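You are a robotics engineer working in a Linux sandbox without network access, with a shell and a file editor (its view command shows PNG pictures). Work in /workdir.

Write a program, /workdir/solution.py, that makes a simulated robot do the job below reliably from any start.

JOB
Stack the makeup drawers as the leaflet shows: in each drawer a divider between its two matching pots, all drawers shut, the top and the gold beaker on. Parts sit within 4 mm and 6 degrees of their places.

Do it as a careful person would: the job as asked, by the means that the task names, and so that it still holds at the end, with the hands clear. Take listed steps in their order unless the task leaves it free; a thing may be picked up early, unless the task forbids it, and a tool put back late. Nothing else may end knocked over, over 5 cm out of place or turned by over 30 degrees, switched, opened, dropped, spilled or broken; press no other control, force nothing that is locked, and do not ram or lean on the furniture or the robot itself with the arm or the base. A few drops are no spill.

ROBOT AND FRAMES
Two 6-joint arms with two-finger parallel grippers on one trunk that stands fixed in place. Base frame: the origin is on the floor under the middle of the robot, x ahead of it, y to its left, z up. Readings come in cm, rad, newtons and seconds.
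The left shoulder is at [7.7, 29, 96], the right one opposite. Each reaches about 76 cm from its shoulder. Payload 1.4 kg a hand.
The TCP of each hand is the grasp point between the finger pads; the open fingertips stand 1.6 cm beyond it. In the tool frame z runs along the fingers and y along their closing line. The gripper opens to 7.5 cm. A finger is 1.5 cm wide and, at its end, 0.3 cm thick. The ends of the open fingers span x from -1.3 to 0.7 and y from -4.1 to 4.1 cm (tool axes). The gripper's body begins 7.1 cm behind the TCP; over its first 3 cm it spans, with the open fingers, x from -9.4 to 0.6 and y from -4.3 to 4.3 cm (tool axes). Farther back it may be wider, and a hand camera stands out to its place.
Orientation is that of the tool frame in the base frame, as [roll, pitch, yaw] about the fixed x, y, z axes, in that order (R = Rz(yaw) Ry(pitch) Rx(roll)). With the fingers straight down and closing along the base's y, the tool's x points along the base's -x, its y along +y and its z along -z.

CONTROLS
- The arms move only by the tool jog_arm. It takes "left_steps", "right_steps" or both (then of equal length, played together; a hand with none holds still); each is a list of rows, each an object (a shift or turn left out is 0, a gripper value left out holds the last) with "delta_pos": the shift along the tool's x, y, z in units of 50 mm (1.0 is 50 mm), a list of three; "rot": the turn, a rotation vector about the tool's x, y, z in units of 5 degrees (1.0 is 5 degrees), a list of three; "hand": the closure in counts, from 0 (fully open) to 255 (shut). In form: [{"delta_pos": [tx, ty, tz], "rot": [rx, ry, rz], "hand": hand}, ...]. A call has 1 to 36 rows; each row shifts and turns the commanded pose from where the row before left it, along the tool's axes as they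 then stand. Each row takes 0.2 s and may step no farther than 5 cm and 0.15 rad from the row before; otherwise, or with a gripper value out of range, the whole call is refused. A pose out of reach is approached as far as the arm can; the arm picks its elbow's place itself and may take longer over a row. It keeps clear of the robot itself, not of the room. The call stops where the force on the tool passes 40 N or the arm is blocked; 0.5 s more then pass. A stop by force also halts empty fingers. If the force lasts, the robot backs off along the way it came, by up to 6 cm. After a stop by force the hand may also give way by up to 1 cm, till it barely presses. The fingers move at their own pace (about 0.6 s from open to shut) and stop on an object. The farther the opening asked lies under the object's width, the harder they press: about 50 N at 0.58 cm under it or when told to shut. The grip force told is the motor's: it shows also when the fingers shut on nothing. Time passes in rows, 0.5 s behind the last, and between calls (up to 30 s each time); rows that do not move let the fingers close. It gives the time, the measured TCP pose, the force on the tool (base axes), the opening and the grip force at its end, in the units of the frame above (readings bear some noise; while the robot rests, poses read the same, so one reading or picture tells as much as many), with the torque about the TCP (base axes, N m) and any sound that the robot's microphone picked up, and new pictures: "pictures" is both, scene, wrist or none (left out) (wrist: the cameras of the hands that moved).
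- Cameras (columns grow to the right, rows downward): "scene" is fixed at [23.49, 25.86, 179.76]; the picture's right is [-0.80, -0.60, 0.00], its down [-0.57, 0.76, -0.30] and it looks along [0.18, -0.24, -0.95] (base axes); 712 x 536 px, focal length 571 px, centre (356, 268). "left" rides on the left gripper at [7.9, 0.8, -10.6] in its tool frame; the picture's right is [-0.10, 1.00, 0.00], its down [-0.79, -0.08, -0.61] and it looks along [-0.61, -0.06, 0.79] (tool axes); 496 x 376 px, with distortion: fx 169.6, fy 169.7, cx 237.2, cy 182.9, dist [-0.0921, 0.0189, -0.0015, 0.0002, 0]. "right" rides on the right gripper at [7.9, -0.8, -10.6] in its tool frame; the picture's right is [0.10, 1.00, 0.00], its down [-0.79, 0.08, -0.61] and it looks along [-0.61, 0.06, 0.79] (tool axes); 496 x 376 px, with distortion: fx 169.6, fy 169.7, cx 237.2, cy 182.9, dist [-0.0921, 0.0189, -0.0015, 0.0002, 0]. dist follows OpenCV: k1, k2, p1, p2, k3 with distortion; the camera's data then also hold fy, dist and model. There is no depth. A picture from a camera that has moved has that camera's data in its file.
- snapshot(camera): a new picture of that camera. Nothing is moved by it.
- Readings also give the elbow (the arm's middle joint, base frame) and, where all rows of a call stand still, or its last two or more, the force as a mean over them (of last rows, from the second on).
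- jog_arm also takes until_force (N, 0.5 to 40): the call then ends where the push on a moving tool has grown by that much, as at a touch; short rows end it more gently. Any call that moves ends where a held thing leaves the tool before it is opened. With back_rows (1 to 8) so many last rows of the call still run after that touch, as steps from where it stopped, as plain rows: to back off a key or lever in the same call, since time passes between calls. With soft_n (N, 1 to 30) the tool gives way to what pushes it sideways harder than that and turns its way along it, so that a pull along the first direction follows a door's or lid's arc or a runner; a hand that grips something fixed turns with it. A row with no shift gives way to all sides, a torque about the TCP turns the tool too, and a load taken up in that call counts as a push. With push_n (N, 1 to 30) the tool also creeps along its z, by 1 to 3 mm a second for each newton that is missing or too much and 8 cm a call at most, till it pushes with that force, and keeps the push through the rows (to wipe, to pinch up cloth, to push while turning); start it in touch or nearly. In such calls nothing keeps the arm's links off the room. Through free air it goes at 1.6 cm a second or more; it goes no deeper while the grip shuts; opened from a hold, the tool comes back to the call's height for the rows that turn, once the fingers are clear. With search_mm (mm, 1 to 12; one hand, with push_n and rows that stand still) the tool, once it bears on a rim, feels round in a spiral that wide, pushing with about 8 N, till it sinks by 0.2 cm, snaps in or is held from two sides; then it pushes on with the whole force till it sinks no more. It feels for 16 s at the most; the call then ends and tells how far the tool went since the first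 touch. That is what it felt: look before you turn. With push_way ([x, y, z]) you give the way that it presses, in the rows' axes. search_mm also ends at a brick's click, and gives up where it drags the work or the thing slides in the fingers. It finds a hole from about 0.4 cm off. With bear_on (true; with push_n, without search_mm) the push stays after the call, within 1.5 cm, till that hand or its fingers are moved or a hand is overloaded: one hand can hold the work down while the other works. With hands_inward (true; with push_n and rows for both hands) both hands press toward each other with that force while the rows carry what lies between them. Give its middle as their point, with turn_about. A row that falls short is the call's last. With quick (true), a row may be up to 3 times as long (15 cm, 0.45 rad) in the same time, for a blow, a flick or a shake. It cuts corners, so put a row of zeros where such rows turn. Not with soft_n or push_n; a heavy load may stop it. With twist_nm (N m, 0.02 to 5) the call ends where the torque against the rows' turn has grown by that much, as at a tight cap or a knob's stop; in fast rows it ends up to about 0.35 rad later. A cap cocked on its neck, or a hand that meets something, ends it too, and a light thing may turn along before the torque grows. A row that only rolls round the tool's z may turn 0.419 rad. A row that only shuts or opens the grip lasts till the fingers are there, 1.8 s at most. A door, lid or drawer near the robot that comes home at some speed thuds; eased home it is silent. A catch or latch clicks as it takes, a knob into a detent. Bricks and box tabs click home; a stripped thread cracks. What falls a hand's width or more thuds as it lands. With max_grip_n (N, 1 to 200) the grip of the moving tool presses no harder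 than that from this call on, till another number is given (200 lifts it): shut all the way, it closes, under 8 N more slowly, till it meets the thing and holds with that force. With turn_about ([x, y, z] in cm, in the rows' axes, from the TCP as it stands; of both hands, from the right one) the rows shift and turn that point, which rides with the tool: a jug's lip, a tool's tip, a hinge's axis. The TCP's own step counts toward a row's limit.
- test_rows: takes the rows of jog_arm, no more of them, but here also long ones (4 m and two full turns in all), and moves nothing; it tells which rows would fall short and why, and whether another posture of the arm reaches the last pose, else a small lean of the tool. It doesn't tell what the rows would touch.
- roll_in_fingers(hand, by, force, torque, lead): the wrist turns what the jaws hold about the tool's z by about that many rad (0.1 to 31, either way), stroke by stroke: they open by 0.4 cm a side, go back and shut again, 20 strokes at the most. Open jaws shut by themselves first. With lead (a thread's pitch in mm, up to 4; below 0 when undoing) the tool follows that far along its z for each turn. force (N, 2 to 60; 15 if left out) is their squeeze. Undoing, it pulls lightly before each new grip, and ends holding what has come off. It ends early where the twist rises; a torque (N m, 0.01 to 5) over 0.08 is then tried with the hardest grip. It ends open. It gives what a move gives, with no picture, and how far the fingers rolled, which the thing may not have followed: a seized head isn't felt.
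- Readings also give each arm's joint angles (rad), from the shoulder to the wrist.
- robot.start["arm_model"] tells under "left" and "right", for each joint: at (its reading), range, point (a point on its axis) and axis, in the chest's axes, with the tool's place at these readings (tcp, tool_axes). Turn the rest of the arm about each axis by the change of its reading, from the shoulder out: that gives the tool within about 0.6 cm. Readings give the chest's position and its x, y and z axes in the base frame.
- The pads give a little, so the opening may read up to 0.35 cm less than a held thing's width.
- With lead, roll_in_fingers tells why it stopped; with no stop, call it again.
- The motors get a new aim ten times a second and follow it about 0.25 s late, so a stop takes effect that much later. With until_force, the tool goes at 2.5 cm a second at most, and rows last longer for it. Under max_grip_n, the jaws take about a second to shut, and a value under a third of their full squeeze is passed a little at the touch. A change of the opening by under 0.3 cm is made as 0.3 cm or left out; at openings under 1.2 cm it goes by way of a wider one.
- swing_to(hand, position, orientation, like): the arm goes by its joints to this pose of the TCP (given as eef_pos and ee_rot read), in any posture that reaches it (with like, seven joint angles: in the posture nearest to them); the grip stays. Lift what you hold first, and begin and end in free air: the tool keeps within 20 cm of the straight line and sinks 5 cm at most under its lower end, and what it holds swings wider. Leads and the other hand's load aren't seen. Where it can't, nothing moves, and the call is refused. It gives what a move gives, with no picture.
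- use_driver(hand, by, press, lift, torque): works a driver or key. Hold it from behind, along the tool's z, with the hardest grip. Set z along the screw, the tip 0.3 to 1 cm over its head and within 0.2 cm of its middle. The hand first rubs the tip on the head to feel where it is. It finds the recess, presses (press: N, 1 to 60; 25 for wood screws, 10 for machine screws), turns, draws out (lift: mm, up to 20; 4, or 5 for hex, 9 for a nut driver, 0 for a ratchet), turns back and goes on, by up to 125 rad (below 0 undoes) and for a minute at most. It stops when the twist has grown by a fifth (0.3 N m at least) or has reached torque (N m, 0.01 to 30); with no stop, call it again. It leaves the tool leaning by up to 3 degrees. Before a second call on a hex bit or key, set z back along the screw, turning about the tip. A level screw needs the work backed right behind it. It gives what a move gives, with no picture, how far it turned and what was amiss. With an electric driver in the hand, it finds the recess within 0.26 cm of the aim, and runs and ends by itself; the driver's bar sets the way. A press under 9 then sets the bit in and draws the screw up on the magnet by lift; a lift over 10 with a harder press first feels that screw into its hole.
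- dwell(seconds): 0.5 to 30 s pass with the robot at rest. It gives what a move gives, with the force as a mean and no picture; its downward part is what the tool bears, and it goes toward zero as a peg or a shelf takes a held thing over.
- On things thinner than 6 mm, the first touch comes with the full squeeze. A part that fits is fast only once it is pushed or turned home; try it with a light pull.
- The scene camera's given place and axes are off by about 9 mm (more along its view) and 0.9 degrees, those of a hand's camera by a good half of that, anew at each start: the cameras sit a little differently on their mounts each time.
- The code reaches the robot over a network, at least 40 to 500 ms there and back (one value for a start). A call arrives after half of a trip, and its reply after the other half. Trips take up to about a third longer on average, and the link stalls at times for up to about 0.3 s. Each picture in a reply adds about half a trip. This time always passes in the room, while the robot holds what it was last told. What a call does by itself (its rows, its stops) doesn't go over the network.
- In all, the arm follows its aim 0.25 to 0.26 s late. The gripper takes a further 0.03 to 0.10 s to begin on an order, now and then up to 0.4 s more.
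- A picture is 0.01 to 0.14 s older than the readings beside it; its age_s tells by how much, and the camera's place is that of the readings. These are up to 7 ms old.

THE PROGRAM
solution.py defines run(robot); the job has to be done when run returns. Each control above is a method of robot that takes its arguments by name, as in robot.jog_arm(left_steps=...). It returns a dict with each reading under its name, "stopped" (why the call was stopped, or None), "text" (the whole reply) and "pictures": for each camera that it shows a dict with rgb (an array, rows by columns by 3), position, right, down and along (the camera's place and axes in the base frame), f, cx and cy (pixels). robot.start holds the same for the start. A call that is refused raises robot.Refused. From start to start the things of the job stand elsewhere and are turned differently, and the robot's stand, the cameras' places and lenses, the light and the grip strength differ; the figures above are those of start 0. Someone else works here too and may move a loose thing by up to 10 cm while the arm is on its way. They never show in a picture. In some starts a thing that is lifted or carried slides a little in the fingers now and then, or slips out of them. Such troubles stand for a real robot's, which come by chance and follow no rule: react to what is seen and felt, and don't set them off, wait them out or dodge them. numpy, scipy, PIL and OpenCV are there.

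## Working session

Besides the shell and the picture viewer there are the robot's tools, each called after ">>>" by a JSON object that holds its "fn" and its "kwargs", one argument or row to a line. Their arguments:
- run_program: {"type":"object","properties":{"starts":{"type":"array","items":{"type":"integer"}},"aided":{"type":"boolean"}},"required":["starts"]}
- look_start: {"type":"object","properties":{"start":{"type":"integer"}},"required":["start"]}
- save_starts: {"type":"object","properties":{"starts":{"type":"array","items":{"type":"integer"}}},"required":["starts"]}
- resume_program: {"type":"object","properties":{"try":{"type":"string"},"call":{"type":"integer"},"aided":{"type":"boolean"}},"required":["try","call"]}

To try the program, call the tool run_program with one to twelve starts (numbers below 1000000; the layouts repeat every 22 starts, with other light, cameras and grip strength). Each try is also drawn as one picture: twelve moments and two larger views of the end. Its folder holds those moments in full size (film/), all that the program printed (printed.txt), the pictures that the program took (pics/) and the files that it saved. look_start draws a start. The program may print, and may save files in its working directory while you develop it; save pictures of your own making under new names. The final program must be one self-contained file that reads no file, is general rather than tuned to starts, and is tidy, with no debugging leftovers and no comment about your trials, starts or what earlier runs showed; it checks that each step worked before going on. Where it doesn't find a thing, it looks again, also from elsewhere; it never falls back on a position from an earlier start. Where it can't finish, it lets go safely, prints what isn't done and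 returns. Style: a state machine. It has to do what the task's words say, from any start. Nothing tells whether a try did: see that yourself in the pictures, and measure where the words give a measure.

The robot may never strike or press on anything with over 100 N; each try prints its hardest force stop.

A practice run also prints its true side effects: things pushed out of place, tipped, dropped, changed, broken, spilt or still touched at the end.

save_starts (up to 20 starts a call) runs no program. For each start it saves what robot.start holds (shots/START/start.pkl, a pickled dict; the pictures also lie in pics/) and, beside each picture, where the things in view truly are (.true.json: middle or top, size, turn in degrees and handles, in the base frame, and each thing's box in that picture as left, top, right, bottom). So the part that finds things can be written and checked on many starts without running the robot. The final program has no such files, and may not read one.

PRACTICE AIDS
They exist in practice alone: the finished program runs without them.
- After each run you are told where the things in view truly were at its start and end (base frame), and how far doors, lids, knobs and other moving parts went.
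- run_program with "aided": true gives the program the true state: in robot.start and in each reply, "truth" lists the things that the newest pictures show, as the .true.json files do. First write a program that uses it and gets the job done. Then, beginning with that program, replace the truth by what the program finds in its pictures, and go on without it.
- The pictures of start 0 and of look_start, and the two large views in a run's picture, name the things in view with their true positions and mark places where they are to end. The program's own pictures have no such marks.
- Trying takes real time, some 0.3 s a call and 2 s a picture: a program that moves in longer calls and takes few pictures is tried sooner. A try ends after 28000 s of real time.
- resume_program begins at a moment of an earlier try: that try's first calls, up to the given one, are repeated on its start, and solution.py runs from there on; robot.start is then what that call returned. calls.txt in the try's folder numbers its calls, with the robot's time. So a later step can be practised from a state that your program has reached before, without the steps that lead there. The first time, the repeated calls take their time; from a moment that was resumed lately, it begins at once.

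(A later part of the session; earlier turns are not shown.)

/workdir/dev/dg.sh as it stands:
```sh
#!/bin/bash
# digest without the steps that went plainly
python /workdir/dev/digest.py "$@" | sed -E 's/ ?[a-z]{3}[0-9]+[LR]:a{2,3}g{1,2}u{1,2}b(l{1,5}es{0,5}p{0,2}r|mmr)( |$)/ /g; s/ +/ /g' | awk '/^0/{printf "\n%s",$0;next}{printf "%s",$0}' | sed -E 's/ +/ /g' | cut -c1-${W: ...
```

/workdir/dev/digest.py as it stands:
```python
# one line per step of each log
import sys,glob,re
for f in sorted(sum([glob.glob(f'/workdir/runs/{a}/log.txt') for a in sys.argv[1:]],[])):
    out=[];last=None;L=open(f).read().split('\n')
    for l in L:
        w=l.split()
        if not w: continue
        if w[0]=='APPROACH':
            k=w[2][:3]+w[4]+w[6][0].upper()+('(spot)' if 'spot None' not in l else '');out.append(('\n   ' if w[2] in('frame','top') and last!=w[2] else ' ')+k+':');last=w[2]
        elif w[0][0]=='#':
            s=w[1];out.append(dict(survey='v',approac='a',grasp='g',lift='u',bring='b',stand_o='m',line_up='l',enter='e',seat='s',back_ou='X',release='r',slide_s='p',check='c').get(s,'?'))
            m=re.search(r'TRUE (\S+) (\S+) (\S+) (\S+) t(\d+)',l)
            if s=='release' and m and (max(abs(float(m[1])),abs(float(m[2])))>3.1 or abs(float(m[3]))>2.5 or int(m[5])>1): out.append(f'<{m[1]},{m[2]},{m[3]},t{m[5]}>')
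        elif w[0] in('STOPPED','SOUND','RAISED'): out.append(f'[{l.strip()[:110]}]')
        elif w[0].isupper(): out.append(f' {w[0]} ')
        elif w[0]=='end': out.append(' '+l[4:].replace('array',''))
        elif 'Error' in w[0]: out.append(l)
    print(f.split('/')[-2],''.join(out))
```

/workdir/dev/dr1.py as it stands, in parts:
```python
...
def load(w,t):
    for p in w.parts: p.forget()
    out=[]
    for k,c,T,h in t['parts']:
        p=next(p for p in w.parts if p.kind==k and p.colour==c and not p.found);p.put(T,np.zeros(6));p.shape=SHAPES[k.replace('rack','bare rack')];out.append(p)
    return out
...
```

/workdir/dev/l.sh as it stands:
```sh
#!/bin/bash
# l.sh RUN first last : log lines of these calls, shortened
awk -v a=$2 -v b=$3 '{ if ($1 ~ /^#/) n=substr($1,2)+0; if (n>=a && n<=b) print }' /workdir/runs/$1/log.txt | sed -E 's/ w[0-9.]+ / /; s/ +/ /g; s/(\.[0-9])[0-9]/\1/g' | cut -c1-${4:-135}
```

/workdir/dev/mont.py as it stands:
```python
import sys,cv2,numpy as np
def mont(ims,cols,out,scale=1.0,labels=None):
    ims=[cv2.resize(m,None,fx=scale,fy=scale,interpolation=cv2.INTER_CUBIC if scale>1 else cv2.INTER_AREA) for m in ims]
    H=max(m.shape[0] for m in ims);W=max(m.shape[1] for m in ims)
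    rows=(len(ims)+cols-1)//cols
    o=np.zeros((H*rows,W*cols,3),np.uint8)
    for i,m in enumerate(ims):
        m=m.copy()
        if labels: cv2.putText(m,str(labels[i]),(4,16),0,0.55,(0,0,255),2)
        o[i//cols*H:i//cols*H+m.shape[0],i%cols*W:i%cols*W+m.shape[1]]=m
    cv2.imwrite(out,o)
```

>>> {"fn": "run_program", "kwargs": {
  "starts": [120,126,133,134,136,137,138,139,140,141,142,143],
  "aided": true
}}

```text
start 120: the program ran to its end; ended at 868 s after 278 calls; force stops 0; side effects: none; picture: runs/019_start120/film.png
truly, at the start (base frame, cm): drawer tower base middle [50.9, -14.5, 78.1], turned 87.0 degrees; makeup drawer middle [50.3, 24.6, 76.6], turned -89.0 degrees; drawer divider middle [55.4, -27.8, 76.7], turned -89.0 degrees; face balm pot middle [39.6, -25.2, 76.1], turned -143.0 degrees; face balm pot middle [46.4, -33.9, 76.1], turned -89.0 degrees; stacking frame middle [65.0, 7.6, 77.5], turned 112.0 degrees; makeup drawer middle [51.4, 7.1, 76.6], turned -89.0 degrees; drawer divider middle [55.4, -31.8, 76.7], turned -89.0 degrees; eye shadow pot middle [39.5, -41.0, 76.1], turned -89.0 degrees; eye shadow pot middle [46.3, -26.9, 76.1], turned -89.0 degrees; stacking frame middle [34.3, 9.8, 77.5], turned -16.0 degrees; makeup drawer middle [38.4, 22.5, 76.6], turned -180.0 degrees; drawer divider middle [55.5, -35.8, 76.7], turned -89.0 degrees; lip balm pot middle [39.4, -34.0, 76.1], turned -89.0 degrees; lip balm pot middle [46.5, -40.9, 76.1], turned -89.0 degrees; tower top middle [63.6, 24.8, 76.7], turned -89.0 degrees
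truly, at the end (base frame, cm): drawer tower base middle [44.2, -10.9, 78.1], turned -179.0 degrees; makeup drawer middle [44.2, -9.8, 78.3], turned -179.0 degrees; stacking frame middle [44.2, -11.0, 87.9], turned -179.0 degrees; makeup drawer middle [44.2, -9.7, 82.9], turned -179.0 degrees; eye shadow pot middle [47.1, -10.5, 82.8], turned -58.0 degrees; eye shadow pot middle [41.4, -10.6, 82.8], turned -87.0 degrees; stacking frame middle [44.2, -11.0, 83.3], turned -179.0 degrees; makeup drawer middle [44.2, -9.7, 87.5], turned -179.0 degrees; drawer divider middle [44.3, -10.6, 87.6], turned -178.0 degrees; lip balm pot middle [47.1, -10.7, 87.4], turned -76.0 degrees; lip balm pot middle [41.3, -10.8, 87.4], turned -59.0 degrees; tower top middle [44.3, -11.0, 91.7], turned -179.0 degrees; brush beaker middle [47.6, -10.9, 93.9], turned -62.0 degrees; divider holder middle [55.4, -31.7, 75.4], turned -89.0 degrees; red t-shirt middle [60.3, 46.4, 78.4], its own corners (two of the hem, then the upper outer ends) [[61.0, 37.0, 74.3], [58.4, 47.4, 74.2], [73.1, 38.3, 75.2], [54.3, 39.5, 74.1]], the middle of its top edge [63.4, 57.4, 74.5], 12% lying open

start 126: the program ran to its end; ended at 814 s after 246 calls; force stops 0; side effects: none; picture: runs/019_start126/film.png
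truly, at the start (base frame, cm): drawer tower base middle [56.1, -3.3, 78.1], turned 59.0 degrees; makeup drawer middle [47.4, 35.9, 76.6], turned -91.0 degrees; drawer divider middle [51.2, -16.7, 76.7], turned -91.0 degrees; face balm pot middle [35.3, -15.5, 76.1], turned -91.0 degrees; face balm pot middle [42.2, -22.6, 76.1], turned -91.0 degrees; stacking frame middle [60.1, 15.4, 77.5], turned -92.0 degrees; makeup drawer middle [48.1, 18.4, 76.6], turned -91.0 degrees; drawer divider middle [51.2, -20.7, 76.7], turned -91.0 degrees; eye shadow pot middle [35.1, -29.5, 76.1], turned -91.0 degrees; eye shadow pot middle [42.3, -15.6, 76.1], turned -91.0 degrees; stacking frame middle [33.8, 16.2, 77.5], turned -40.0 degrees; makeup drawer middle [35.6, 36.0, 76.6], turned -91.0 degrees; drawer divider middle [51.2, -24.7, 76.7], turned -91.0 degrees; lip balm pot middle [35.2, -22.5, 76.1], turned -91.0 degrees; lip balm pot middle [42.1, -29.6, 76.1], turned -91.0 degrees; tower top middle [61.9, 34.9, 76.7], turned 111.0 degrees
truly, at the end (base frame, cm): drawer tower base middle [38.9, 1.0, 78.1], turned 1.0 degrees; makeup drawer middle [38.9, -0.2, 78.3], turned 1.0 degrees; drawer divider middle [38.8, 0.6, 78.4], turned 1.0 degrees; face balm pot middle [36.0, 0.7, 78.2], turned -104.0 degrees; stacking frame middle [38.8, 1.0, 87.9], turned 1.0 degrees; makeup drawer middle [38.9, -0.2, 82.9], turned 1.0 degrees; drawer divider middle [38.9, 0.5, 83.0], turned 1.0 degrees; eye shadow pot middle [41.8, 0.8, 82.8], turned -86.0 degrees; eye shadow pot middle [36.1, 0.6, 82.8], turned -105.0 degrees; stacking frame middle [38.9, 1.0, 83.3], turned 1.0 degrees; makeup drawer middle [38.8, -0.2, 87.5], turned 1.0 degrees; drawer divider middle [38.7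, 0.6, 87.6], turned 1.0 degrees; lip balm pot middle [41.6, 0.7, 87.4], turned -76.0 degrees; tower top middle [38.8, 1.0, 91.7], turned 1.0 degrees; brush beaker middle [35.6, 1.0, 93.9], turned 82.0 degrees; divider holder middle [51.2, -20.7, 75.4], turned -91.0 degrees

start 133: the program ran to its end; ended at 855 s after 250 calls; force stops 0; side effects: none; picture: runs/019_start133/film.png
truly, at the start (base frame, cm): drawer tower base middle [59.4, -3.7, 78.1], turned -76.0 degrees; makeup drawer middle [50.0, 33.2, 76.6], turned -89.0 degrees; drawer divider middle [55.5, -19.2, 76.7], turned -89.0 degrees; face balm pot middle [39.5, -18.6, 76.1], turned -89.0 degrees; face balm pot middle [46.7, -25.4, 76.1], turned -89.0 degrees; stacking frame middle [63.7, 16.0, 77.5], turned -89.0 degrees; makeup drawer middle [52.8, 16.2, 76.6], turned -81.0 degrees; drawer divider middle [55.6, -23.2, 76.7], turned -89.0 degrees; eye shadow pot middle [39.8, -32.6, 76.1], turned -89.0 degrees; eye shadow pot middle [46.5, -18.4, 76.1], turned -89.0 degrees; stacking frame middle [32.8, 11.3, 77.4], turned 121.0 degrees; makeup drawer middle [38.2, 32.9, 76.6], turned -89.0 degrees; drawer divider middle [55.7, -27.2, 76.7], turned -89.0 degrees; lip balm pot middle [39.7, -25.6, 76.1], turned -89.0 degrees; lip balm pot middle [46.8, -32.4, 76.1], turned -89.0 degrees; tower top middle [63.3, 33.5, 76.7], turned -89.0 degrees
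truly, at the end (base frame, cm): drawer tower base middle [42.9, -5.6, 78.1], turned -90.0 degrees; makeup drawer middle [41.7, -5.5, 78.3], turned -89.0 degrees; drawer divider middle [42.6, -5.6, 87.6], turned -91.0 degrees; stacking frame middle [42.9, -5.5, 87.9], turned -90.0 degrees; makeup drawer middle [41.7, -5.5, 82.9], turned -90.0 degrees; drawer divider middle [42.5, -5.4, 83.0], turned -90.0 degrees; eye shadow pot middle [42.7, -2.6, 82.8], turned 12.0 degrees; eye shadow pot middle [42.6, -8.3, 82.8], turned -104.0 degrees; stacking frame middle [42.9, -5.5, 83.3], turned -90.0 degrees; makeup drawer middle [41.8, -5.6, 87.5], turned -91.0 degrees; drawer divider middle [42.5, -5.5, 78.4], turned -89.0 degrees; lip balm pot middle [42.5, -2.6, 87.4], turned -5.0 degrees; lip balm pot middle [42.6, -8.5, 87.4], turned 0.0 degrees; tower top middle [43.0, -5.5, 91.7], turned -90.0 degrees; brush beaker middle [43.0, -2.2, 93.9], turned -42.0 degrees; divider holder middle [55.6, -23.0, 75.4], turned -88.0 degrees

start 134: the program ran to its end; ended at 960 s after 263 calls; force stops 0; side effects: none; picture: runs/019_start134/film.png
truly, at the start (base frame, cm): drawer tower base middle [56.8, -2.4, 78.1], turned 56.0 degrees; makeup drawer middle [50.7, 35.5, 76.6], turned -90.0 degrees; drawer divider middle [55.0, -17.0, 76.7], turned -90.0 degrees; face balm pot middle [39.0, -16.0, 76.1], turned -90.0 degrees; face balm pot middle [46.0, -23.0, 76.1], turned -90.0 degrees; stacking frame middle [64.0, 18.0, 77.5], turned -90.0 degrees; makeup drawer middle [51.5, 18.0, 76.6], turned -90.0 degrees; drawer divider middle [55.0, -21.0, 76.7], turned -90.0 degrees; eye shadow pot middle [39.0, -30.0, 76.1], turned -90.0 degrees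; eye shadow pot middle [46.0, -16.0, 76.1], turned -90.0 degrees; stacking frame middle [30.3, 13.6, 77.2], turned -115.0 degrees; makeup drawer middle [38.9, 35.5, 76.6], turned -90.0 degrees; drawer divider middle [55.0, -25.0, 76.7], turned -90.0 degrees; lip balm pot middle [39.0, -23.0, 76.1], turned -90.0 degrees; lip balm pot middle [46.0, -30.0, 76.1], turned -90.0 degrees; tower top middle [64.0, 35.5, 76.7], turned -90.0 degrees
truly, at the end (base frame, cm): drawer tower base middle [43.0, -1.6, 78.1], turned -90.0 degrees; makeup drawer middle [41.9, -1.6, 78.3], turned -90.0 degrees; drawer divider middle [42.7, -1.5, 78.4], turned -90.0 degrees; stacking frame middle [43.1, -1.6, 87.9], turned -89.0 degrees; makeup drawer middle [41.9, -1.5, 82.9], turned -89.0 degrees; drawer divider middle [42.8, -1.6, 87.6], turned -89.0 degrees; eye shadow pot middle [42.8, -4.4, 82.8], turned 2.0 degrees; eye shadow pot middle [42.7, 1.5, 82.8], turned -17.0 degrees; stacking frame middle [43.0, -1.5, 83.3], turned -90.0 degrees; makeup drawer middle [42.0, -1.7, 87.5], turned -89.0 degrees; drawer divider middle [42.8, -1.5, 83.0], turned -89.0 degrees; lip balm pot middle [42.8, 1.5, 87.4], turned -11.0 degrees; lip balm pot middle [42.8, -4.4, 87.4], turned -25.0 degrees; tower top middle [43.1, -1.6, 91.7], turned -89.0 degrees; brush beaker middle [43.1, 1.7, 93.9], turned -53.0 degrees; divider holder middle [55.0, -21.1, 75.4], turned -90.0 degrees

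start 136: the program ran to its end; ended at 787 s after 251 calls; force stops 0; side effects: none; picture: runs/019_start136/film.png
truly, at the start (base frame, cm): drawer tower base middle [51.8, 1.7, 78.1], turned 165.0 degrees; makeup drawer middle [47.7, 30.9, 76.6], turned -79.0 degrees; drawer divider middle [51.3, -17.8, 76.7], turned -90.0 degrees; face balm pot middle [35.3, -16.7, 76.1], turned -90.0 degrees; face balm pot middle [42.3, -23.8, 76.1], turned -90.0 degrees; stacking frame middle [60.5, 17.1, 77.5], turned -90.0 degrees; makeup drawer middle [48.0, 17.2, 76.6], turned -90.0 degrees; drawer divider middle [51.3, -21.8, 76.7], turned -90.0 degrees; eye shadow pot middle [35.2, -30.7, 76.1], turned -90.0 degrees; eye shadow pot middle [42.3, -16.8, 76.1], turned -90.0 degrees; stacking frame middle [33.4, 16.4, 77.5], turned 81.0 degrees; makeup drawer middle [35.5, 34.8, 76.6], turned -90.0 degrees; drawer divider middle [51.3, -25.8, 76.7], turned -90.0 degrees; lip balm pot middle [35.3, -23.7, 76.1], turned -90.0 degrees; lip balm pot middle [42.2, -30.8, 76.1], turned -90.0 degrees; tower top middle [60.6, 34.6, 76.7], turned -90.0 degrees
truly, at the end (base frame, cm): drawer tower base middle [43.5, -1.7, 78.1], turned -105.0 degrees; makeup drawer middle [42.4, -1.3, 78.3], turned -105.0 degrees; stacking frame middle [43.5, -1.7, 87.9], turned -105.0 degrees; makeup drawer middle [42.3, -1.4, 82.9], turned -105.0 degrees; drawer divider middle [43.3, -1.6, 87.6], turned -105.0 degrees; stacking frame middle [43.5, -1.7, 83.3], turned -105.0 degrees; makeup drawer middle [42.5, -1.4, 87.5], turned -105.0 degrees; drawer divider middle [43.1, -1.6, 83.0], turned -105.0 degrees; lip balm pot middle [42.6, -4.4, 87.4], turned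 -32.0 degrees; lip balm pot middle [44.1, 1.3, 87.4], turned -19.0 degrees; tower top middle [43.6, -1.7, 91.7], turned -105.0 degrees; brush beaker middle [44.5, 1.5, 93.9], turned 116.0 degrees; divider holder middle [51.3, -21.8, 75.4], turned -90.0 degrees; red t-shirt middle [55.3, 56.4, 78.4], its own corners (two of the hem, then the upper outer ends) [[56.0, 47.0, 74.3], [53.4, 57.4, 74.2], [68.1, 48.3, 75.2], [49.3, 49.5, 74.1]], the middle of its top edge [58.4, 67.4, 74.5], 12% lying open

start 137: the program ran to its end; ended at 951 s after 270 calls; force stops 0; side effects: none; picture: runs/019_start137/film.png
truly, at the start (base frame, cm): drawer tower base middle [61.1, -0.5, 78.1], turned 133.0 degrees; makeup drawer middle [50.7, 35.5, 76.6], turned -90.0 degrees; drawer divider middle [55.0, -17.0, 76.7], turned -90.0 degrees; face balm pot middle [39.0, -16.0, 76.1], turned -90.0 degrees; face balm pot middle [46.0, -23.0, 76.1], turned -90.0 degrees; stacking frame middle [64.0, 18.0, 77.5], turned -90.0 degrees; makeup drawer middle [51.5, 18.0, 76.6], turned -90.0 degrees; drawer divider middle [55.0, -21.0, 76.7], turned -90.0 degrees; eye shadow pot middle [39.0, -30.0, 76.1], turned -90.0 degrees; eye shadow pot middle [46.0, -16.0, 76.1], turned -90.0 degrees; stacking frame middle [32.1, 14.6, 77.3], turned -122.0 degrees; makeup drawer middle [38.9, 35.5, 76.6], turned -90.0 degrees; drawer divider middle [55.0, -25.0, 76.7], turned -90.0 degrees; lip balm pot middle [39.0, -23.0, 76.1], turned -90.0 degrees; lip balm pot middle [46.0, -30.0, 76.1], turned -90.0 degrees; tower top middle [64.0, 35.5, 76.7], turned -90.0 degrees
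truly, at the end (base frame, cm): drawer tower base middle [42.6, -0.3, 78.1], turned -104.0 degrees; makeup drawer middle [41.4, 0.0, 78.3], turned -104.0 degrees; stacking frame middle [42.6, -0.2, 83.3], turned -104.0 degrees; makeup drawer middle [41.6, 0.1, 82.9], turned -104.0 degrees; drawer divider middle [42.3, -0.1, 83.0], turned -104.0 degrees; stacking frame middle [42.6, -0.2, 87.9], turned -104.0 degrees; makeup drawer middle [41.5, 0.0, 87.5], turned -104.0 degrees; drawer divider middle [42.2, -0.2, 78.4], turned -104.0 degrees; lip balm pot middle [43.1, 2.8, 87.4], turned -27.0 degrees; lip balm pot middle [41.6, -2.9, 87.4], turned -3.0 degrees; tower top middle [42.7, -0.2, 91.7], turned -104.0 degrees; brush beaker middle [43.5, 2.9, 93.9], turned -43.0 degrees; divider holder middle [55.0, -21.0, 75.4], turned -90.0 degrees

start 138: the program ran to its end; ended at 570 s after 159 calls; force stops 0; side effects: none; picture: runs/019_start138/film.png
truly, at the start (base frame, cm): drawer tower base middle [61.0, -3.2, 78.1], turned 51.0 degrees; makeup drawer middle [50.5, 34.7, 76.6], turned -89.0 degrees; drawer divider middle [56.2, -17.7, 76.7], turned -89.0 degrees; face balm pot middle [39.7, -15.4, 76.1], turned 85.0 degrees; face balm pot middle [47.3, -23.9, 76.1], turned -89.0 degrees; stacking frame middle [64.2, 17.5, 77.5], turned -89.0 degrees; makeup drawer middle [51.7, 17.2, 76.6], turned -89.0 degrees; drawer divider middle [56.3, -21.7, 76.7], turned -89.0 degrees; eye shadow pot middle [40.5, -31.1, 76.1], turned -89.0 degrees; eye shadow pot middle [47.1, -16.9, 76.1], turned -89.0 degrees; stacking frame middle [33.4, 16.1, 77.4], turned 177.0 degrees; makeup drawer middle [38.7, 34.4, 76.6], turned -89.0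 degrees; drawer divider middle [56.4, -25.7, 76.7], turned -89.0 degrees; lip balm pot middle [40.3, -24.1, 76.1], turned -89.0 degrees; lip balm pot middle [47.5, -30.9, 76.1], turned -89.0 degrees; tower top middle [63.8, 35.0, 76.7], turned -89.0 degrees
truly, at the end (base frame, cm): drawer tower base middle [61.0, -3.2, 78.1], turned 51.0 degrees; makeup drawer middle [39.4, 15.0, 76.6], turned -90.0 degrees; drawer divider middle [56.2, -17.7, 76.7], turned -89.0 degrees; face balm pot middle [39.7, -15.4, 76.1], turned 85.0 degrees; face balm pot middle [47.3, -23.9, 76.1], turned -89.0 degrees; stacking frame middle [64.3, 17.5, 77.5], turned -89.0 degrees; makeup drawer middle [51.8, 17.2, 76.6], turned -89.0 degrees; drawer divider middle [56.3, -21.7, 76.7], turned -89.0 degrees; eye shadow pot middle [40.5, -31.1, 76.1], turned -89.0 degrees; eye shadow pot middle [47.1, -16.9, 76.1], turned -89.0 degrees; stacking frame middle [42.5, -3.5, 77.5], turned -91.0 degrees; makeup drawer middle [38.7, 34.4, 76.6], turned -89.0 degrees; drawer divider middle [56.4, -25.7, 76.7], turned -89.0 degrees; lip balm pot middle [40.3, -24.1, 76.1], turned -89.0 degrees; lip balm pot middle [47.5, -30.9, 76.1], turned -89.0 degrees; tower top middle [63.8, 35.0, 76.7], turned -89.0 degrees
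Not done: yellow drawer at 2 cm

start 139: the program ran to its end; ended at 852 s after 269 calls; force stops 0; side effects: none; picture: runs/019_start139/film.png
truly, at the start (base frame, cm): drawer tower base middle [50.8, -4.6, 78.1], turned 142.0 degrees; makeup drawer middle [41.2, 30.3, 76.6], turned -91.0 degrees; drawer divider middle [44.2, -22.3, 76.7], turned -91.0 degrees; face balm pot middle [28.2, -20.9, 76.1], turned -91.0 degrees; face balm pot middle [35.1, -28.1, 76.1], turned -91.0 degrees; stacking frame middle [54.0, 12.5, 77.5], turned -91.0 degrees; makeup drawer middle [41.5, 12.8, 76.6], turned -91.0 degrees; drawer divider middle [44.1, -26.3, 76.7], turned -91.0 degrees; eye shadow pot middle [27.9, -34.9, 76.1], turned -91.0 degrees; eye shadow pot middle [34.4, -20.1, 76.1], turned 176.0 degrees; stacking frame middle [20.3, 15.0, 77.2], turned -70.0 degrees; makeup drawer middle [29.4, 30.5, 76.6], turned -91.0 degrees; drawer divider middle [44.0, -30.3, 76.7], turned -91.0 degrees; lip balm pot middle [28.1, -27.9, 76.1], turned -91.0 degrees; lip balm pot middle [34.9, -35.1, 76.1], turned -91.0 degrees; tower top middle [54.5, 29.9, 76.7], turned -91.0 degrees
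truly, at the end (base frame, cm): drawer tower base middle [30.7, -5.8, 78.1], turned -90.0 degrees; makeup drawer middle [29.5, -5.7, 78.3], turned -90.0 degrees; drawer divider middle [30.2, -5.6, 78.4], turned -90.0 degrees; stacking frame middle [30.7, -5.8, 83.3], turned -90.0 degrees; makeup drawer middle [29.5, -5.8, 82.9], turned -90.0 degrees; stacking frame middle [30.7, -5.7, 87.9], turned -90.0 degrees; makeup drawer middle [29.6, -5.7, 87.5], turned -90.0 degrees; drawer divider middle [30.2, -5.8, 83.0], turned -90.0 degrees; tower top middle [30.7, -5.7, 91.7], turned -90.0 degrees; brush beaker middle [30.8, -2.4, 93.9], turned -58.0 degrees; divider holder middle [44.1, -26.2, 75.4], turned -92.0 degrees; red t-shirt middle [50.2, 51.4, 78.4], its own corners (two of the hem, then the upper outer ends) [[51.0, 42.0, 74.3], [48.4, 52.4, 74.2], [63.1, 43.3, 75.2], [44.3, 44.5, 74.1]], the middle of its top edge [53.4, 62.4, 74.5], 12% lying open; green felt board middle [41.1, -6.2, 74.4], turned -91.0 degrees

start 140: the program ran to its end; ended at 862 s after 266 calls; force stops 0; side effects: none; picture: runs/019_start140/film.png
truly, at the start (base frame, cm): drawer tower base middle [58.4, -4.7, 78.1], turned 113.0 degrees; makeup drawer middle [50.7, 35.5, 76.6], turned -90.0 degrees; drawer divider middle [55.0, -17.0, 76.7], turned -90.0 degrees; face balm pot middle [39.0, -16.0, 76.1], turned -90.0 degrees; face balm pot middle [44.7, -23.8, 76.1], turned 171.0 degrees; stacking frame middle [64.0, 18.0, 77.5], turned -90.0 degrees; makeup drawer middle [51.5, 18.0, 76.6], turned -90.0 degrees; drawer divider middle [55.0, -21.0, 76.7], turned -90.0 degrees; eye shadow pot middle [39.0, -30.0, 76.1], turned -90.0 degrees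; eye shadow pot middle [46.0, -16.0, 76.1], turned -90.0 degrees; stacking frame middle [33.3, 14.6, 77.4], turned 167.0 degrees; makeup drawer middle [37.3, 32.3, 76.6], turned -40.0 degrees; drawer divider middle [55.0, -25.0, 76.7], turned -90.0 degrees; lip balm pot middle [39.0, -23.0, 76.1], turned -90.0 degrees; lip balm pot middle [46.0, -30.0, 76.1], turned -90.0 degrees; tower top middle [64.0, 35.5, 76.7], turned -90.0 degrees
truly, at the end (base frame, cm): drawer tower base middle [41.5, -3.0, 78.1], turned -89.0 degrees; makeup drawer middle [40.3, -3.1, 78.3], turned -89.0 degrees; drawer divider middle [41.2, -2.9, 87.6], turned -89.0 degrees; face balm pot middle [41.1, -5.9, 78.2], turned -103.0 degrees; stacking frame middle [41.5, -3.0, 87.9], turned -89.0 degrees; makeup drawer middle [40.4, -3.1, 82.9], turned -89.0 degrees; drawer divider middle [41.2, -3.1, 83.0], turned -89.0 degrees; eye shadow pot middle [41.2, -0.2, 82.8], turned -3.0 degrees; stacking frame middle [41.5, -3.1, 83.3], turned -89.0 degrees; makeup drawer middle [40.4, -3.0, 87.5], turned -89.0 degrees; drawer divider middle [41.2, -3.1, 78.4], turned -89.0 degrees; lip balm pot middle [41.2, 0.0, 87.4], turned -14.0 degrees; lip balm pot middle [41.2, -5.8, 87.4], turned 16.0 degrees; tower top middle [41.5, -3.0, 91.7], turned -89.0 degrees; brush beaker middle [41.5, 0.3, 93.9], turned -74.0 degrees; divider holder middle [55.0, -21.0, 75.4], turned -90.0 degrees

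start 141: the program ran to its end; ended at 558 s after 157 calls; force stops 0; side effects: none; picture: runs/019_start141/film.png
truly, at the start (base frame, cm): drawer tower base middle [59.1, -3.7, 78.1], turned -125.0 degrees; makeup drawer middle [51.7, 35.8, 76.6], turned -90.0 degrees; drawer divider middle [55.7, -16.7, 76.7], turned -90.0 degrees; face balm pot middle [39.7, -15.6, 76.1], turned -90.0 degrees; face balm pot middle [46.7, -22.7, 76.1], turned -90.0 degrees; stacking frame middle [64.9, 18.2, 77.5], turned -90.0 degrees; makeup drawer middle [52.4, 18.3, 76.6], turned -90.0 degrees; drawer divider middle [55.7, -20.7, 76.7], turned -90.0 degrees; eye shadow pot middle [39.6, -29.6, 76.1], turned -90.0 degrees; eye shadow pot middle [48.5, -16.9, 76.1], turned 1.0 degrees; stacking frame middle [33.8, 14.0, 77.3], turned -91.0 degrees; makeup drawer middle [39.9, 35.9, 76.6], turned -90.0 degrees; drawer divider middle [55.7, -24.7, 76.7], turned -90.0 degrees; lip balm pot middle [41.3, -21.4, 76.1], turned -169.0 degrees; lip balm pot middle [46.6, -29.7, 76.1], turned -90.0 degrees; tower top middle [65.0, 35.7, 76.7], turned -90.0 degrees
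truly, at the end (base frame, cm): drawer tower base middle [45.9, -1.7, 78.1], turned -104.0 degrees; makeup drawer middle [44.6, -1.5, 78.3], turned -105.0 degrees; drawer divider middle [55.7, -16.7, 76.7], turned -90.0 degrees; face balm pot middle [46.1, 1.0, 78.2], turned -30.0 degrees; stacking frame middle [64.9, 18.2, 77.5], turned -90.0 degrees; makeup drawer middle [46.6, 17.1, 76.6], turned 1.0 degrees; drawer divider middle [45.5, -1.7, 78.4], turned -105.0 degrees; eye shadow pot middle [39.6, -29.6, 76.1], turned -90.0 degrees; eye shadow pot middle [48.5, -16.9, 76.1], turned 1.0 degrees; stacking frame middle [45.8, -1.7, 83.3], turned -104.0 degrees; makeup drawer middle [39.9, 35.9, 76.6], turned -90.0 degrees; drawer divider middle [55.7, -24.7, 76.7], turned -90.0 degrees; lip balm pot middle [41.3, -21.4, 76.1], turned -169.0 degrees; lip balm pot middle [46.6, -29.7, 76.1], turned -90.0 degrees; tower top middle [65.0, 35.7, 76.7], turned -90.0 degrees; brush beaker middle [43.1, -37.2, 78.3], turned -90.0 degrees
Not done: blue drawer at 6 cm

start 142: the program ran to its end; ended at 881 s after 264 calls; force stops 0; side effects: none; picture: runs/019_start142/film.png
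truly, at the start (base frame, cm): drawer tower base middle [50.9, -14.5, 78.1], turned 87.0 degrees; makeup drawer middle [50.3, 24.6, 76.6], turned -89.0 degrees; drawer divider middle [55.4, -27.8, 76.7], turned -89.0 degrees; face balm pot middle [39.6, -25.2, 76.1], turned -143.0 degrees; face balm pot middle [46.4, -33.9, 76.1], turned -89.0 degrees; stacking frame middle [65.0, 7.6, 77.5], turned 112.0 degrees; makeup drawer middle [51.4, 7.1, 76.6], turned -89.0 degrees; drawer divider middle [55.4, -31.8, 76.7], turned -89.0 degrees; eye shadow pot middle [39.5, -41.0, 76.1], turned -89.0 degrees; eye shadow pot middle [46.3, -26.9, 76.1], turned -89.0 degrees; stacking frame middle [34.3, 9.8, 77.5], turned -16.0 degrees; makeup drawer middle [38.4, 22.5, 76.6], turned -180.0 degrees; drawer divider middle [55.5, -35.8, 76.7], turned -89.0 degrees; lip balm pot middle [39.4, -34.0, 76.1], turned -89.0 degrees; lip balm pot middle [46.5, -40.9, 76.1], turned -89.0 degrees; tower top middle [63.6, 24.8, 76.7], turned -89.0 degrees
truly, at the end (base frame, cm): drawer tower base middle [43.8, -10.1, 78.1], turned 180.0 degrees; makeup drawer middle [43.8, -9.0, 78.3], turned 180.0 degrees; stacking frame middle [43.9, -10.2, 87.9], turned 180.0 degrees; makeup drawer middle [43.8, -9.0, 82.9], turned 180.0 degrees; eye shadow pot middle [40.9, -9.4, 82.8], turned -96.0 degrees; stacking frame middle [43.8, -10.1, 83.3], turned 180.0 degrees; makeup drawer middle [43.9, -9.0, 87.5], turned 180.0 degrees; lip balm pot middle [40.9, -9.7, 87.4], turned -75.0 degrees; lip balm pot middle [46.9, -9.8, 87.4], turned -74.0 degrees; tower top middle [43.9, -10.1, 91.7], turned 180.0 degrees; brush beaker middle [47.2, -10.1, 93.9], turned -50.0 degrees; divider holder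 middle [55.4, -31.7, 75.4], turned -89.0 degrees; red t-shirt middle [60.3, 46.4, 78.4], its own corners (two of the hem, then the upper outer ends) [[61.0, 37.0, 74.3], [58.4, 47.4, 74.2], [73.1, 38.3, 75.2], [54.3, 39.5, 74.1]], the middle of its top edge [63.4, 57.4, 74.5], 12% lying open

start 143: the program ran to its end; ended at 972 s after 292 calls; force stops 0; side effects: none; picture: runs/019_start143/film.png
truly, at the start (base frame, cm): drawer tower base middle [33.4, 8.1, 78.0], turned 132.0 degrees; makeup drawer middle [51.2, 46.1, 76.6], turned -91.0 degrees; drawer divider middle [54.7, -6.4, 76.7], turned -91.0 degrees; face balm pot middle [38.7, -5.2, 76.1], turned -91.0 degrees; face balm pot middle [46.0, -13.0, 76.1], turned 138.0 degrees; stacking frame middle [64.2, 28.4, 77.5], turned -91.0 degrees; makeup drawer middle [51.4, 24.6, 76.6], turned 174.0 degrees; drawer divider middle [54.6, -10.4, 76.7], turned -91.0 degrees; eye shadow pot middle [38.5, -19.2, 76.1], turned -91.0 degrees; eye shadow pot middle [45.7, -5.3, 76.1], turned -91.0 degrees; stacking frame middle [39.2, 28.8, 77.5], turned -91.0 degrees; makeup drawer middle [39.4, 46.3, 76.6], turned -91.0 degrees; drawer divider middle [54.6, -14.4, 76.7], turned -91.0 degrees; lip balm pot middle [38.6, -12.2, 76.1], turned -91.0 degrees; lip balm pot middle [45.5, -19.3, 76.1], turned -91.0 degrees; tower top middle [64.5, 45.9, 76.7], turned -91.0 degrees
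truly, at the end (base frame, cm): drawer tower base middle [48.7, 13.6, 78.1], turned -67.0 degrees; makeup drawer middle [47.7, 13.2, 78.3], turned -67.0 degrees; drawer divider middle [56.0, 12.9, 75.6], turned -157.0 degrees; face balm pot middle [49.6, 10.9, 78.2], turned -131.0 degrees; stacking frame middle [48.7, 13.6, 83.3], turned -67.0 degrees; makeup drawer middle [47.8, 13.2, 82.9], turned -67.0 degrees; stacking frame middle [48.7, 13.7, 87.9], turned -67.0 degrees; makeup drawer middle [36.5, 9.9, 76.6], turned -87.0 degrees; lip balm pot middle [38.6, -12.2, 76.1], turned -91.0 degrees; lip balm pot middle [48.6, -26.5, 76.1], turned -81.0 degrees; tower top middle [64.5, 45.9, 76.7], turned -91.0 degrees; brush beaker middle [40.3, -26.0, 78.3], turned 43.0 degrees
Not done: white divider at 11 cm
```

```bash
cd /workdir; W=900 dev/dg.sh '019*'
```

```text
019_start120 vvvvvvvv div2R:aagublleXllesr pot2R:aaggublessssssr dra6L(spot):aaagggubmmr fra10L:aaagubllllllller FINISH cpu 105 site (([ 43.5, -12. ]), 180)
019_start126 vvvvvvvv fra6L:aagubllllller pot7R:aagublessssssr FINISH cpu 94 site (([39., 0.]), 0)
019_start133 vvvvvvvv div11R:aagubleXleXlesr FINISH cpu 90 site (([43.5, -6. ]), -90)
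019_start134 vvvvvvvv bas0R(spot):aaguubmmr pot7R:aagublesssssssr FINISH cpu 103 site (([43.5, -2. ]), -90)
019_start136 vvvvvvvv FINISH cpu 90 site (([43.5, -2. ]), -105)
019_start137 vvvvvvvv bas0L(spot):aaguubmmr bas0R:aaggguubmmr pot11R:aaagublessssssr FINISH cpu 96 site (([42., 0.]), -105)
019_start138 vvvvvvvv bas0R:aagubmmrc dra2L:aagub FIND_TOWER ??leXlleXleXleXlleX SET_ASIDE bmmr dra2L:aagub FIND_TOWER ??lleXllleXleXleXlleX SET_ASIDE bmmr dra2L:aagub FIND_TOWER ??lleXllleXllleXlleXleX SET_ASIDE bmmr dra2L:aagub FIND_TOWER ??lleXleXlleXlleXleX SET_ASIDE bmmr GIVE_UP FINISH cpu 69 site (([42., -2.]), -90)
019_start139 vvvvvvvv div7R:aagggubllesr pot7R:aagublessssssssssssssr fra10L:aagu SET_ASIDE bmmr fra10L:aagubllllller pot11R:aagubllessssssr top15L:aa FINISH cpu 104 site (([30., -6.]), -90)
019_start140 vvvvvvvv bas0L(spot):aaguubmmr pot7R:aaggg RECOVER ? top15L:aaaagublllller FINISH cpu 96 site (([40.5, -4. ]), -90)
019_start141 vvvvvvvv dra2L:aagub FIND_TOWER ????llespr dra6L:aagub FIND_TOWER ???? SET_ASIDE bmmr dra6L:aagub FIND_TOWER ???? SET_ASIDE bmmr dra6L:aagub FIND_TOWER ??? SET_ASIDE bmmr dra6L:aagub FIND_TOWER ??? SET_ASIDE bmmr GIVE_UP FINISH cpu 65 site (([45., -2.]), -105)
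019_start142 vvvvvvvv dra6L(spot):aagubmmr pot7R:a DRAWER_OUT agublessr<0.2,-4.0,0.7,t0> dra6R:aagpr bea16R:aaaagubllleXlleXlller FINISH cpu 95 site (([ 43.5, -10. ]), 180)
019_start143 vvvvvvvv fra6L:aagublleXlllller pot7R:aaggg RECOVER ? pot7R:aagublesssssssssssr div11L:aaagubleXllleXllleXlleXleX SET_ASIDE bmmr div11L:aagubllllleXllllleXlllllesss DRAWER_OUT X DRAWER_OUT l DRAWER_OUT l DRAWER_OUT llleXlllllesssX SET_ASIDE b[RAISED something is in the way] RECOVER ? SET_ASIDE [RAISED something is in the way] RECOVER ? SET_ASIDE LET_GO [STOPPED stopped in row 4 (left hand): the force on the tool changed by as much as was asked; the commanded pos][RAISED stopped in row 4 (left hand): the force]? FINISH cpu 115 site (([43.5, 8. ]), -105)
```

```bash
cd /workdir && dev/l.sh 019_start138 0 30 150; python dev/show.py '019_start138' $(grep -E "^ #[0-9]+ survey l" runs/019_start138/log.txt | sed -E 's/ #([0-9]+).*/\1/' | tail -4) 17 18
```

```text
 #4 survey r Fz0 off0.1 | po64 po61 po58 po55 ra44 po54 di48 di41 be42 di34
 #7 survey l Fz0 off-0.2 | dr45 dr55 dr54 fr43
 #9 survey r Fz-1 off0.2 | ra49 po44 po69 po62 po57 di49 di48 di42
 #11 survey l Fz-2 off-0.2 | ba29 dr52
 #12 survey l Fz2 off-0.1 | dr71 fr50 to9 fr18
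 #13 survey l Fz-1 off-0.5 | dr48 fr51 to3 fr46 dr55 dr53
 #15 survey r Fz-0 off0.1 | be47 ra48 di65 di49
 #17 survey l Fz-0 off-0.1 | dr57 to56 fr60
APPROACH wood base at 0 cm right at [33.7 16.0 73.4] yaw 177 grip [0.7 3.9 4.6] tilt 10 cost 0.2 spot None
 #19 approac r Fz1 off0.2 T@g 1.3 2.4 53.8/-0.9 -0.7 0.1 | ba*27
 #20 approac r Fz1 off0.2 T@g -3.1 1.8 33.0/0.1 0.0 0.3 | ba*25
 #21 grasp r Fz1 off0.4 T@g 0.2 1.3 0.3/0.1 -0.2 0.1 | ba*28
 #23 lift r Fz-2 off-1.0 P@g -177.5 -80.6 17.7/4.4 3.0 -93.4 hand -0.8 0.1 -1.1/0.1 -0.0 0.1 | ba*19
 #24 bring r Fz-1 off-0.2 P@g -0.6 1.2 18.4/0.6 0.1 0.6 hand -0.7 0.2 -1.2/0.1 -0.1 0.1 | ba*19 fr21
 #25 stand_o r Fz-0 off-0.2 P@g -13.9 -12.0 -8.2/-6.3 2.6 -0.2 | ba*28 fr21
 #26 stand_o r Fz-2 off-0.9 P@g -1.1 -0.0 -9.5/-0.6 0.1 -0.7 | ba*22 fr26
 #28 release r Fz-1 off-0.5 P@g -0.6 -0.4 -10.4/-1.6 0.9 -0.3 | ba*28 fr25
 #29 check r Fz-0 off-0.6 P@g 0.2 -0.1 -11.6/-1.7 0.1 -0.3 | ba*25 fr26
APPROACH yellow drawer at 2 cm left at [51.6 34.7 74.7] yaw -89 grip [ 2.0 -3.7 2.9] tilt 10 cost 0.4 spot NoneTraceback (most recent call last):
  File "/workdir/dev/show.py", line 16, in <module>
    ims = [frame(run, TR, int(n), z, crop, 'raw' in a) for n in a[1:] if n.isdigit()]
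           ~~~~~^^^^^^^^^^^^^^^^^^^^^^^^^^^^^^^^^^^^^^
  File "/workdir/dev/show.py", line 4, in frame
    t = [t for t in TR if t['n'] == n][-1]; bgr = cv2.imread(f'{run}/v{n:04d}.jpg'); view = View(dict(t['pic'], rgb=bgr[..., ::-1]))
        ~~~~~~~~~~~~~~~~~~~~~~~~~~~~~~^^^^
IndexError: list index out of range
```

View /workdir/tmp/s.png

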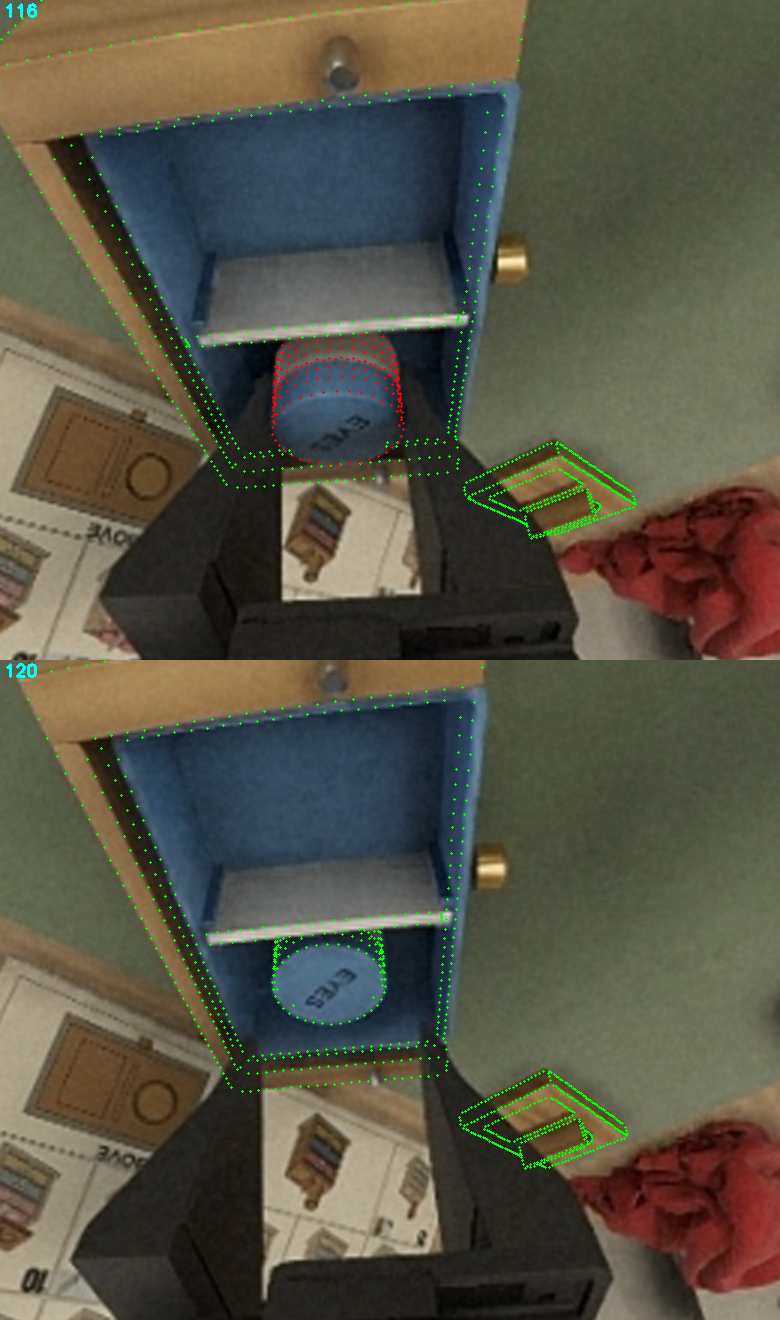

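```bash
cd /workdir && python dev/show.py '019_start138' 7 9 11 12 13 19; python - <<'E'
exec(open('/workdir/dev/lib.py').read())
TR=pickle.load(open('/workdir/runs/019_start138/trace.pkl','rb'))[0]
for t in TR[:10]: print(t['n'],[(k[:2],T[:3,3].round().astype(int).tolist()) for k,c,T,h in t['parts'] if c=='wood'])
E
```

```text
4 [('ba', [61, -3, 75]), ('to', [64, 35, 75]), ('fr', [65, 17, 75]), ('fr', [34, 16, 75])]
7 [('ba', [33, 16, 74]), ('to', [64, 35, 75]), ('fr', [64, 18, 75]), ('fr', [62, -3, 75])]
9 [('ba', [33, 16, 74]), ('to', [64, 35, 75]), ('fr', [65, 17, 75]), ('fr', [62, -3, 75])]
11 [('ba', [33, 16, 74]), ('to', [65, 4, 74]), ('fr', [64, 17, 75]), ('fr', [62, -3, 75])]
12 [('ba', [34, 16, 74]), ('to', [65, 4, 74]), ('fr', [64, 17, 75]), ('fr', [62, -3, 75])]
13 [('ba', [34, 16, 73]), ('to', [65, 4, 74]), ('fr', [64, 17, 74]), ('fr', [62, -4, 75])]
15 [('ba', [34, 16, 73]), ('to', [64, 35, 74]), ('fr', [65, 17, 74]), ('fr', [62, -4, 75])]
17 [('ba', [34, 16, 73]), ('to', [64, 35, 75]), ('fr', [65, 17, 74]), ('fr', [62, -4, 75])]
19 [('ba', [34, 16, 74]), ('to', [64, 35, 75]), ('fr', [65, 17, 74]), ('fr', [62, -4, 75])]
20 [('ba', [34, 16, 74]), ('to', [64, 35, 75]), ('fr', [65, 17, 74]), ('fr', [62, -4, 75])]
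```

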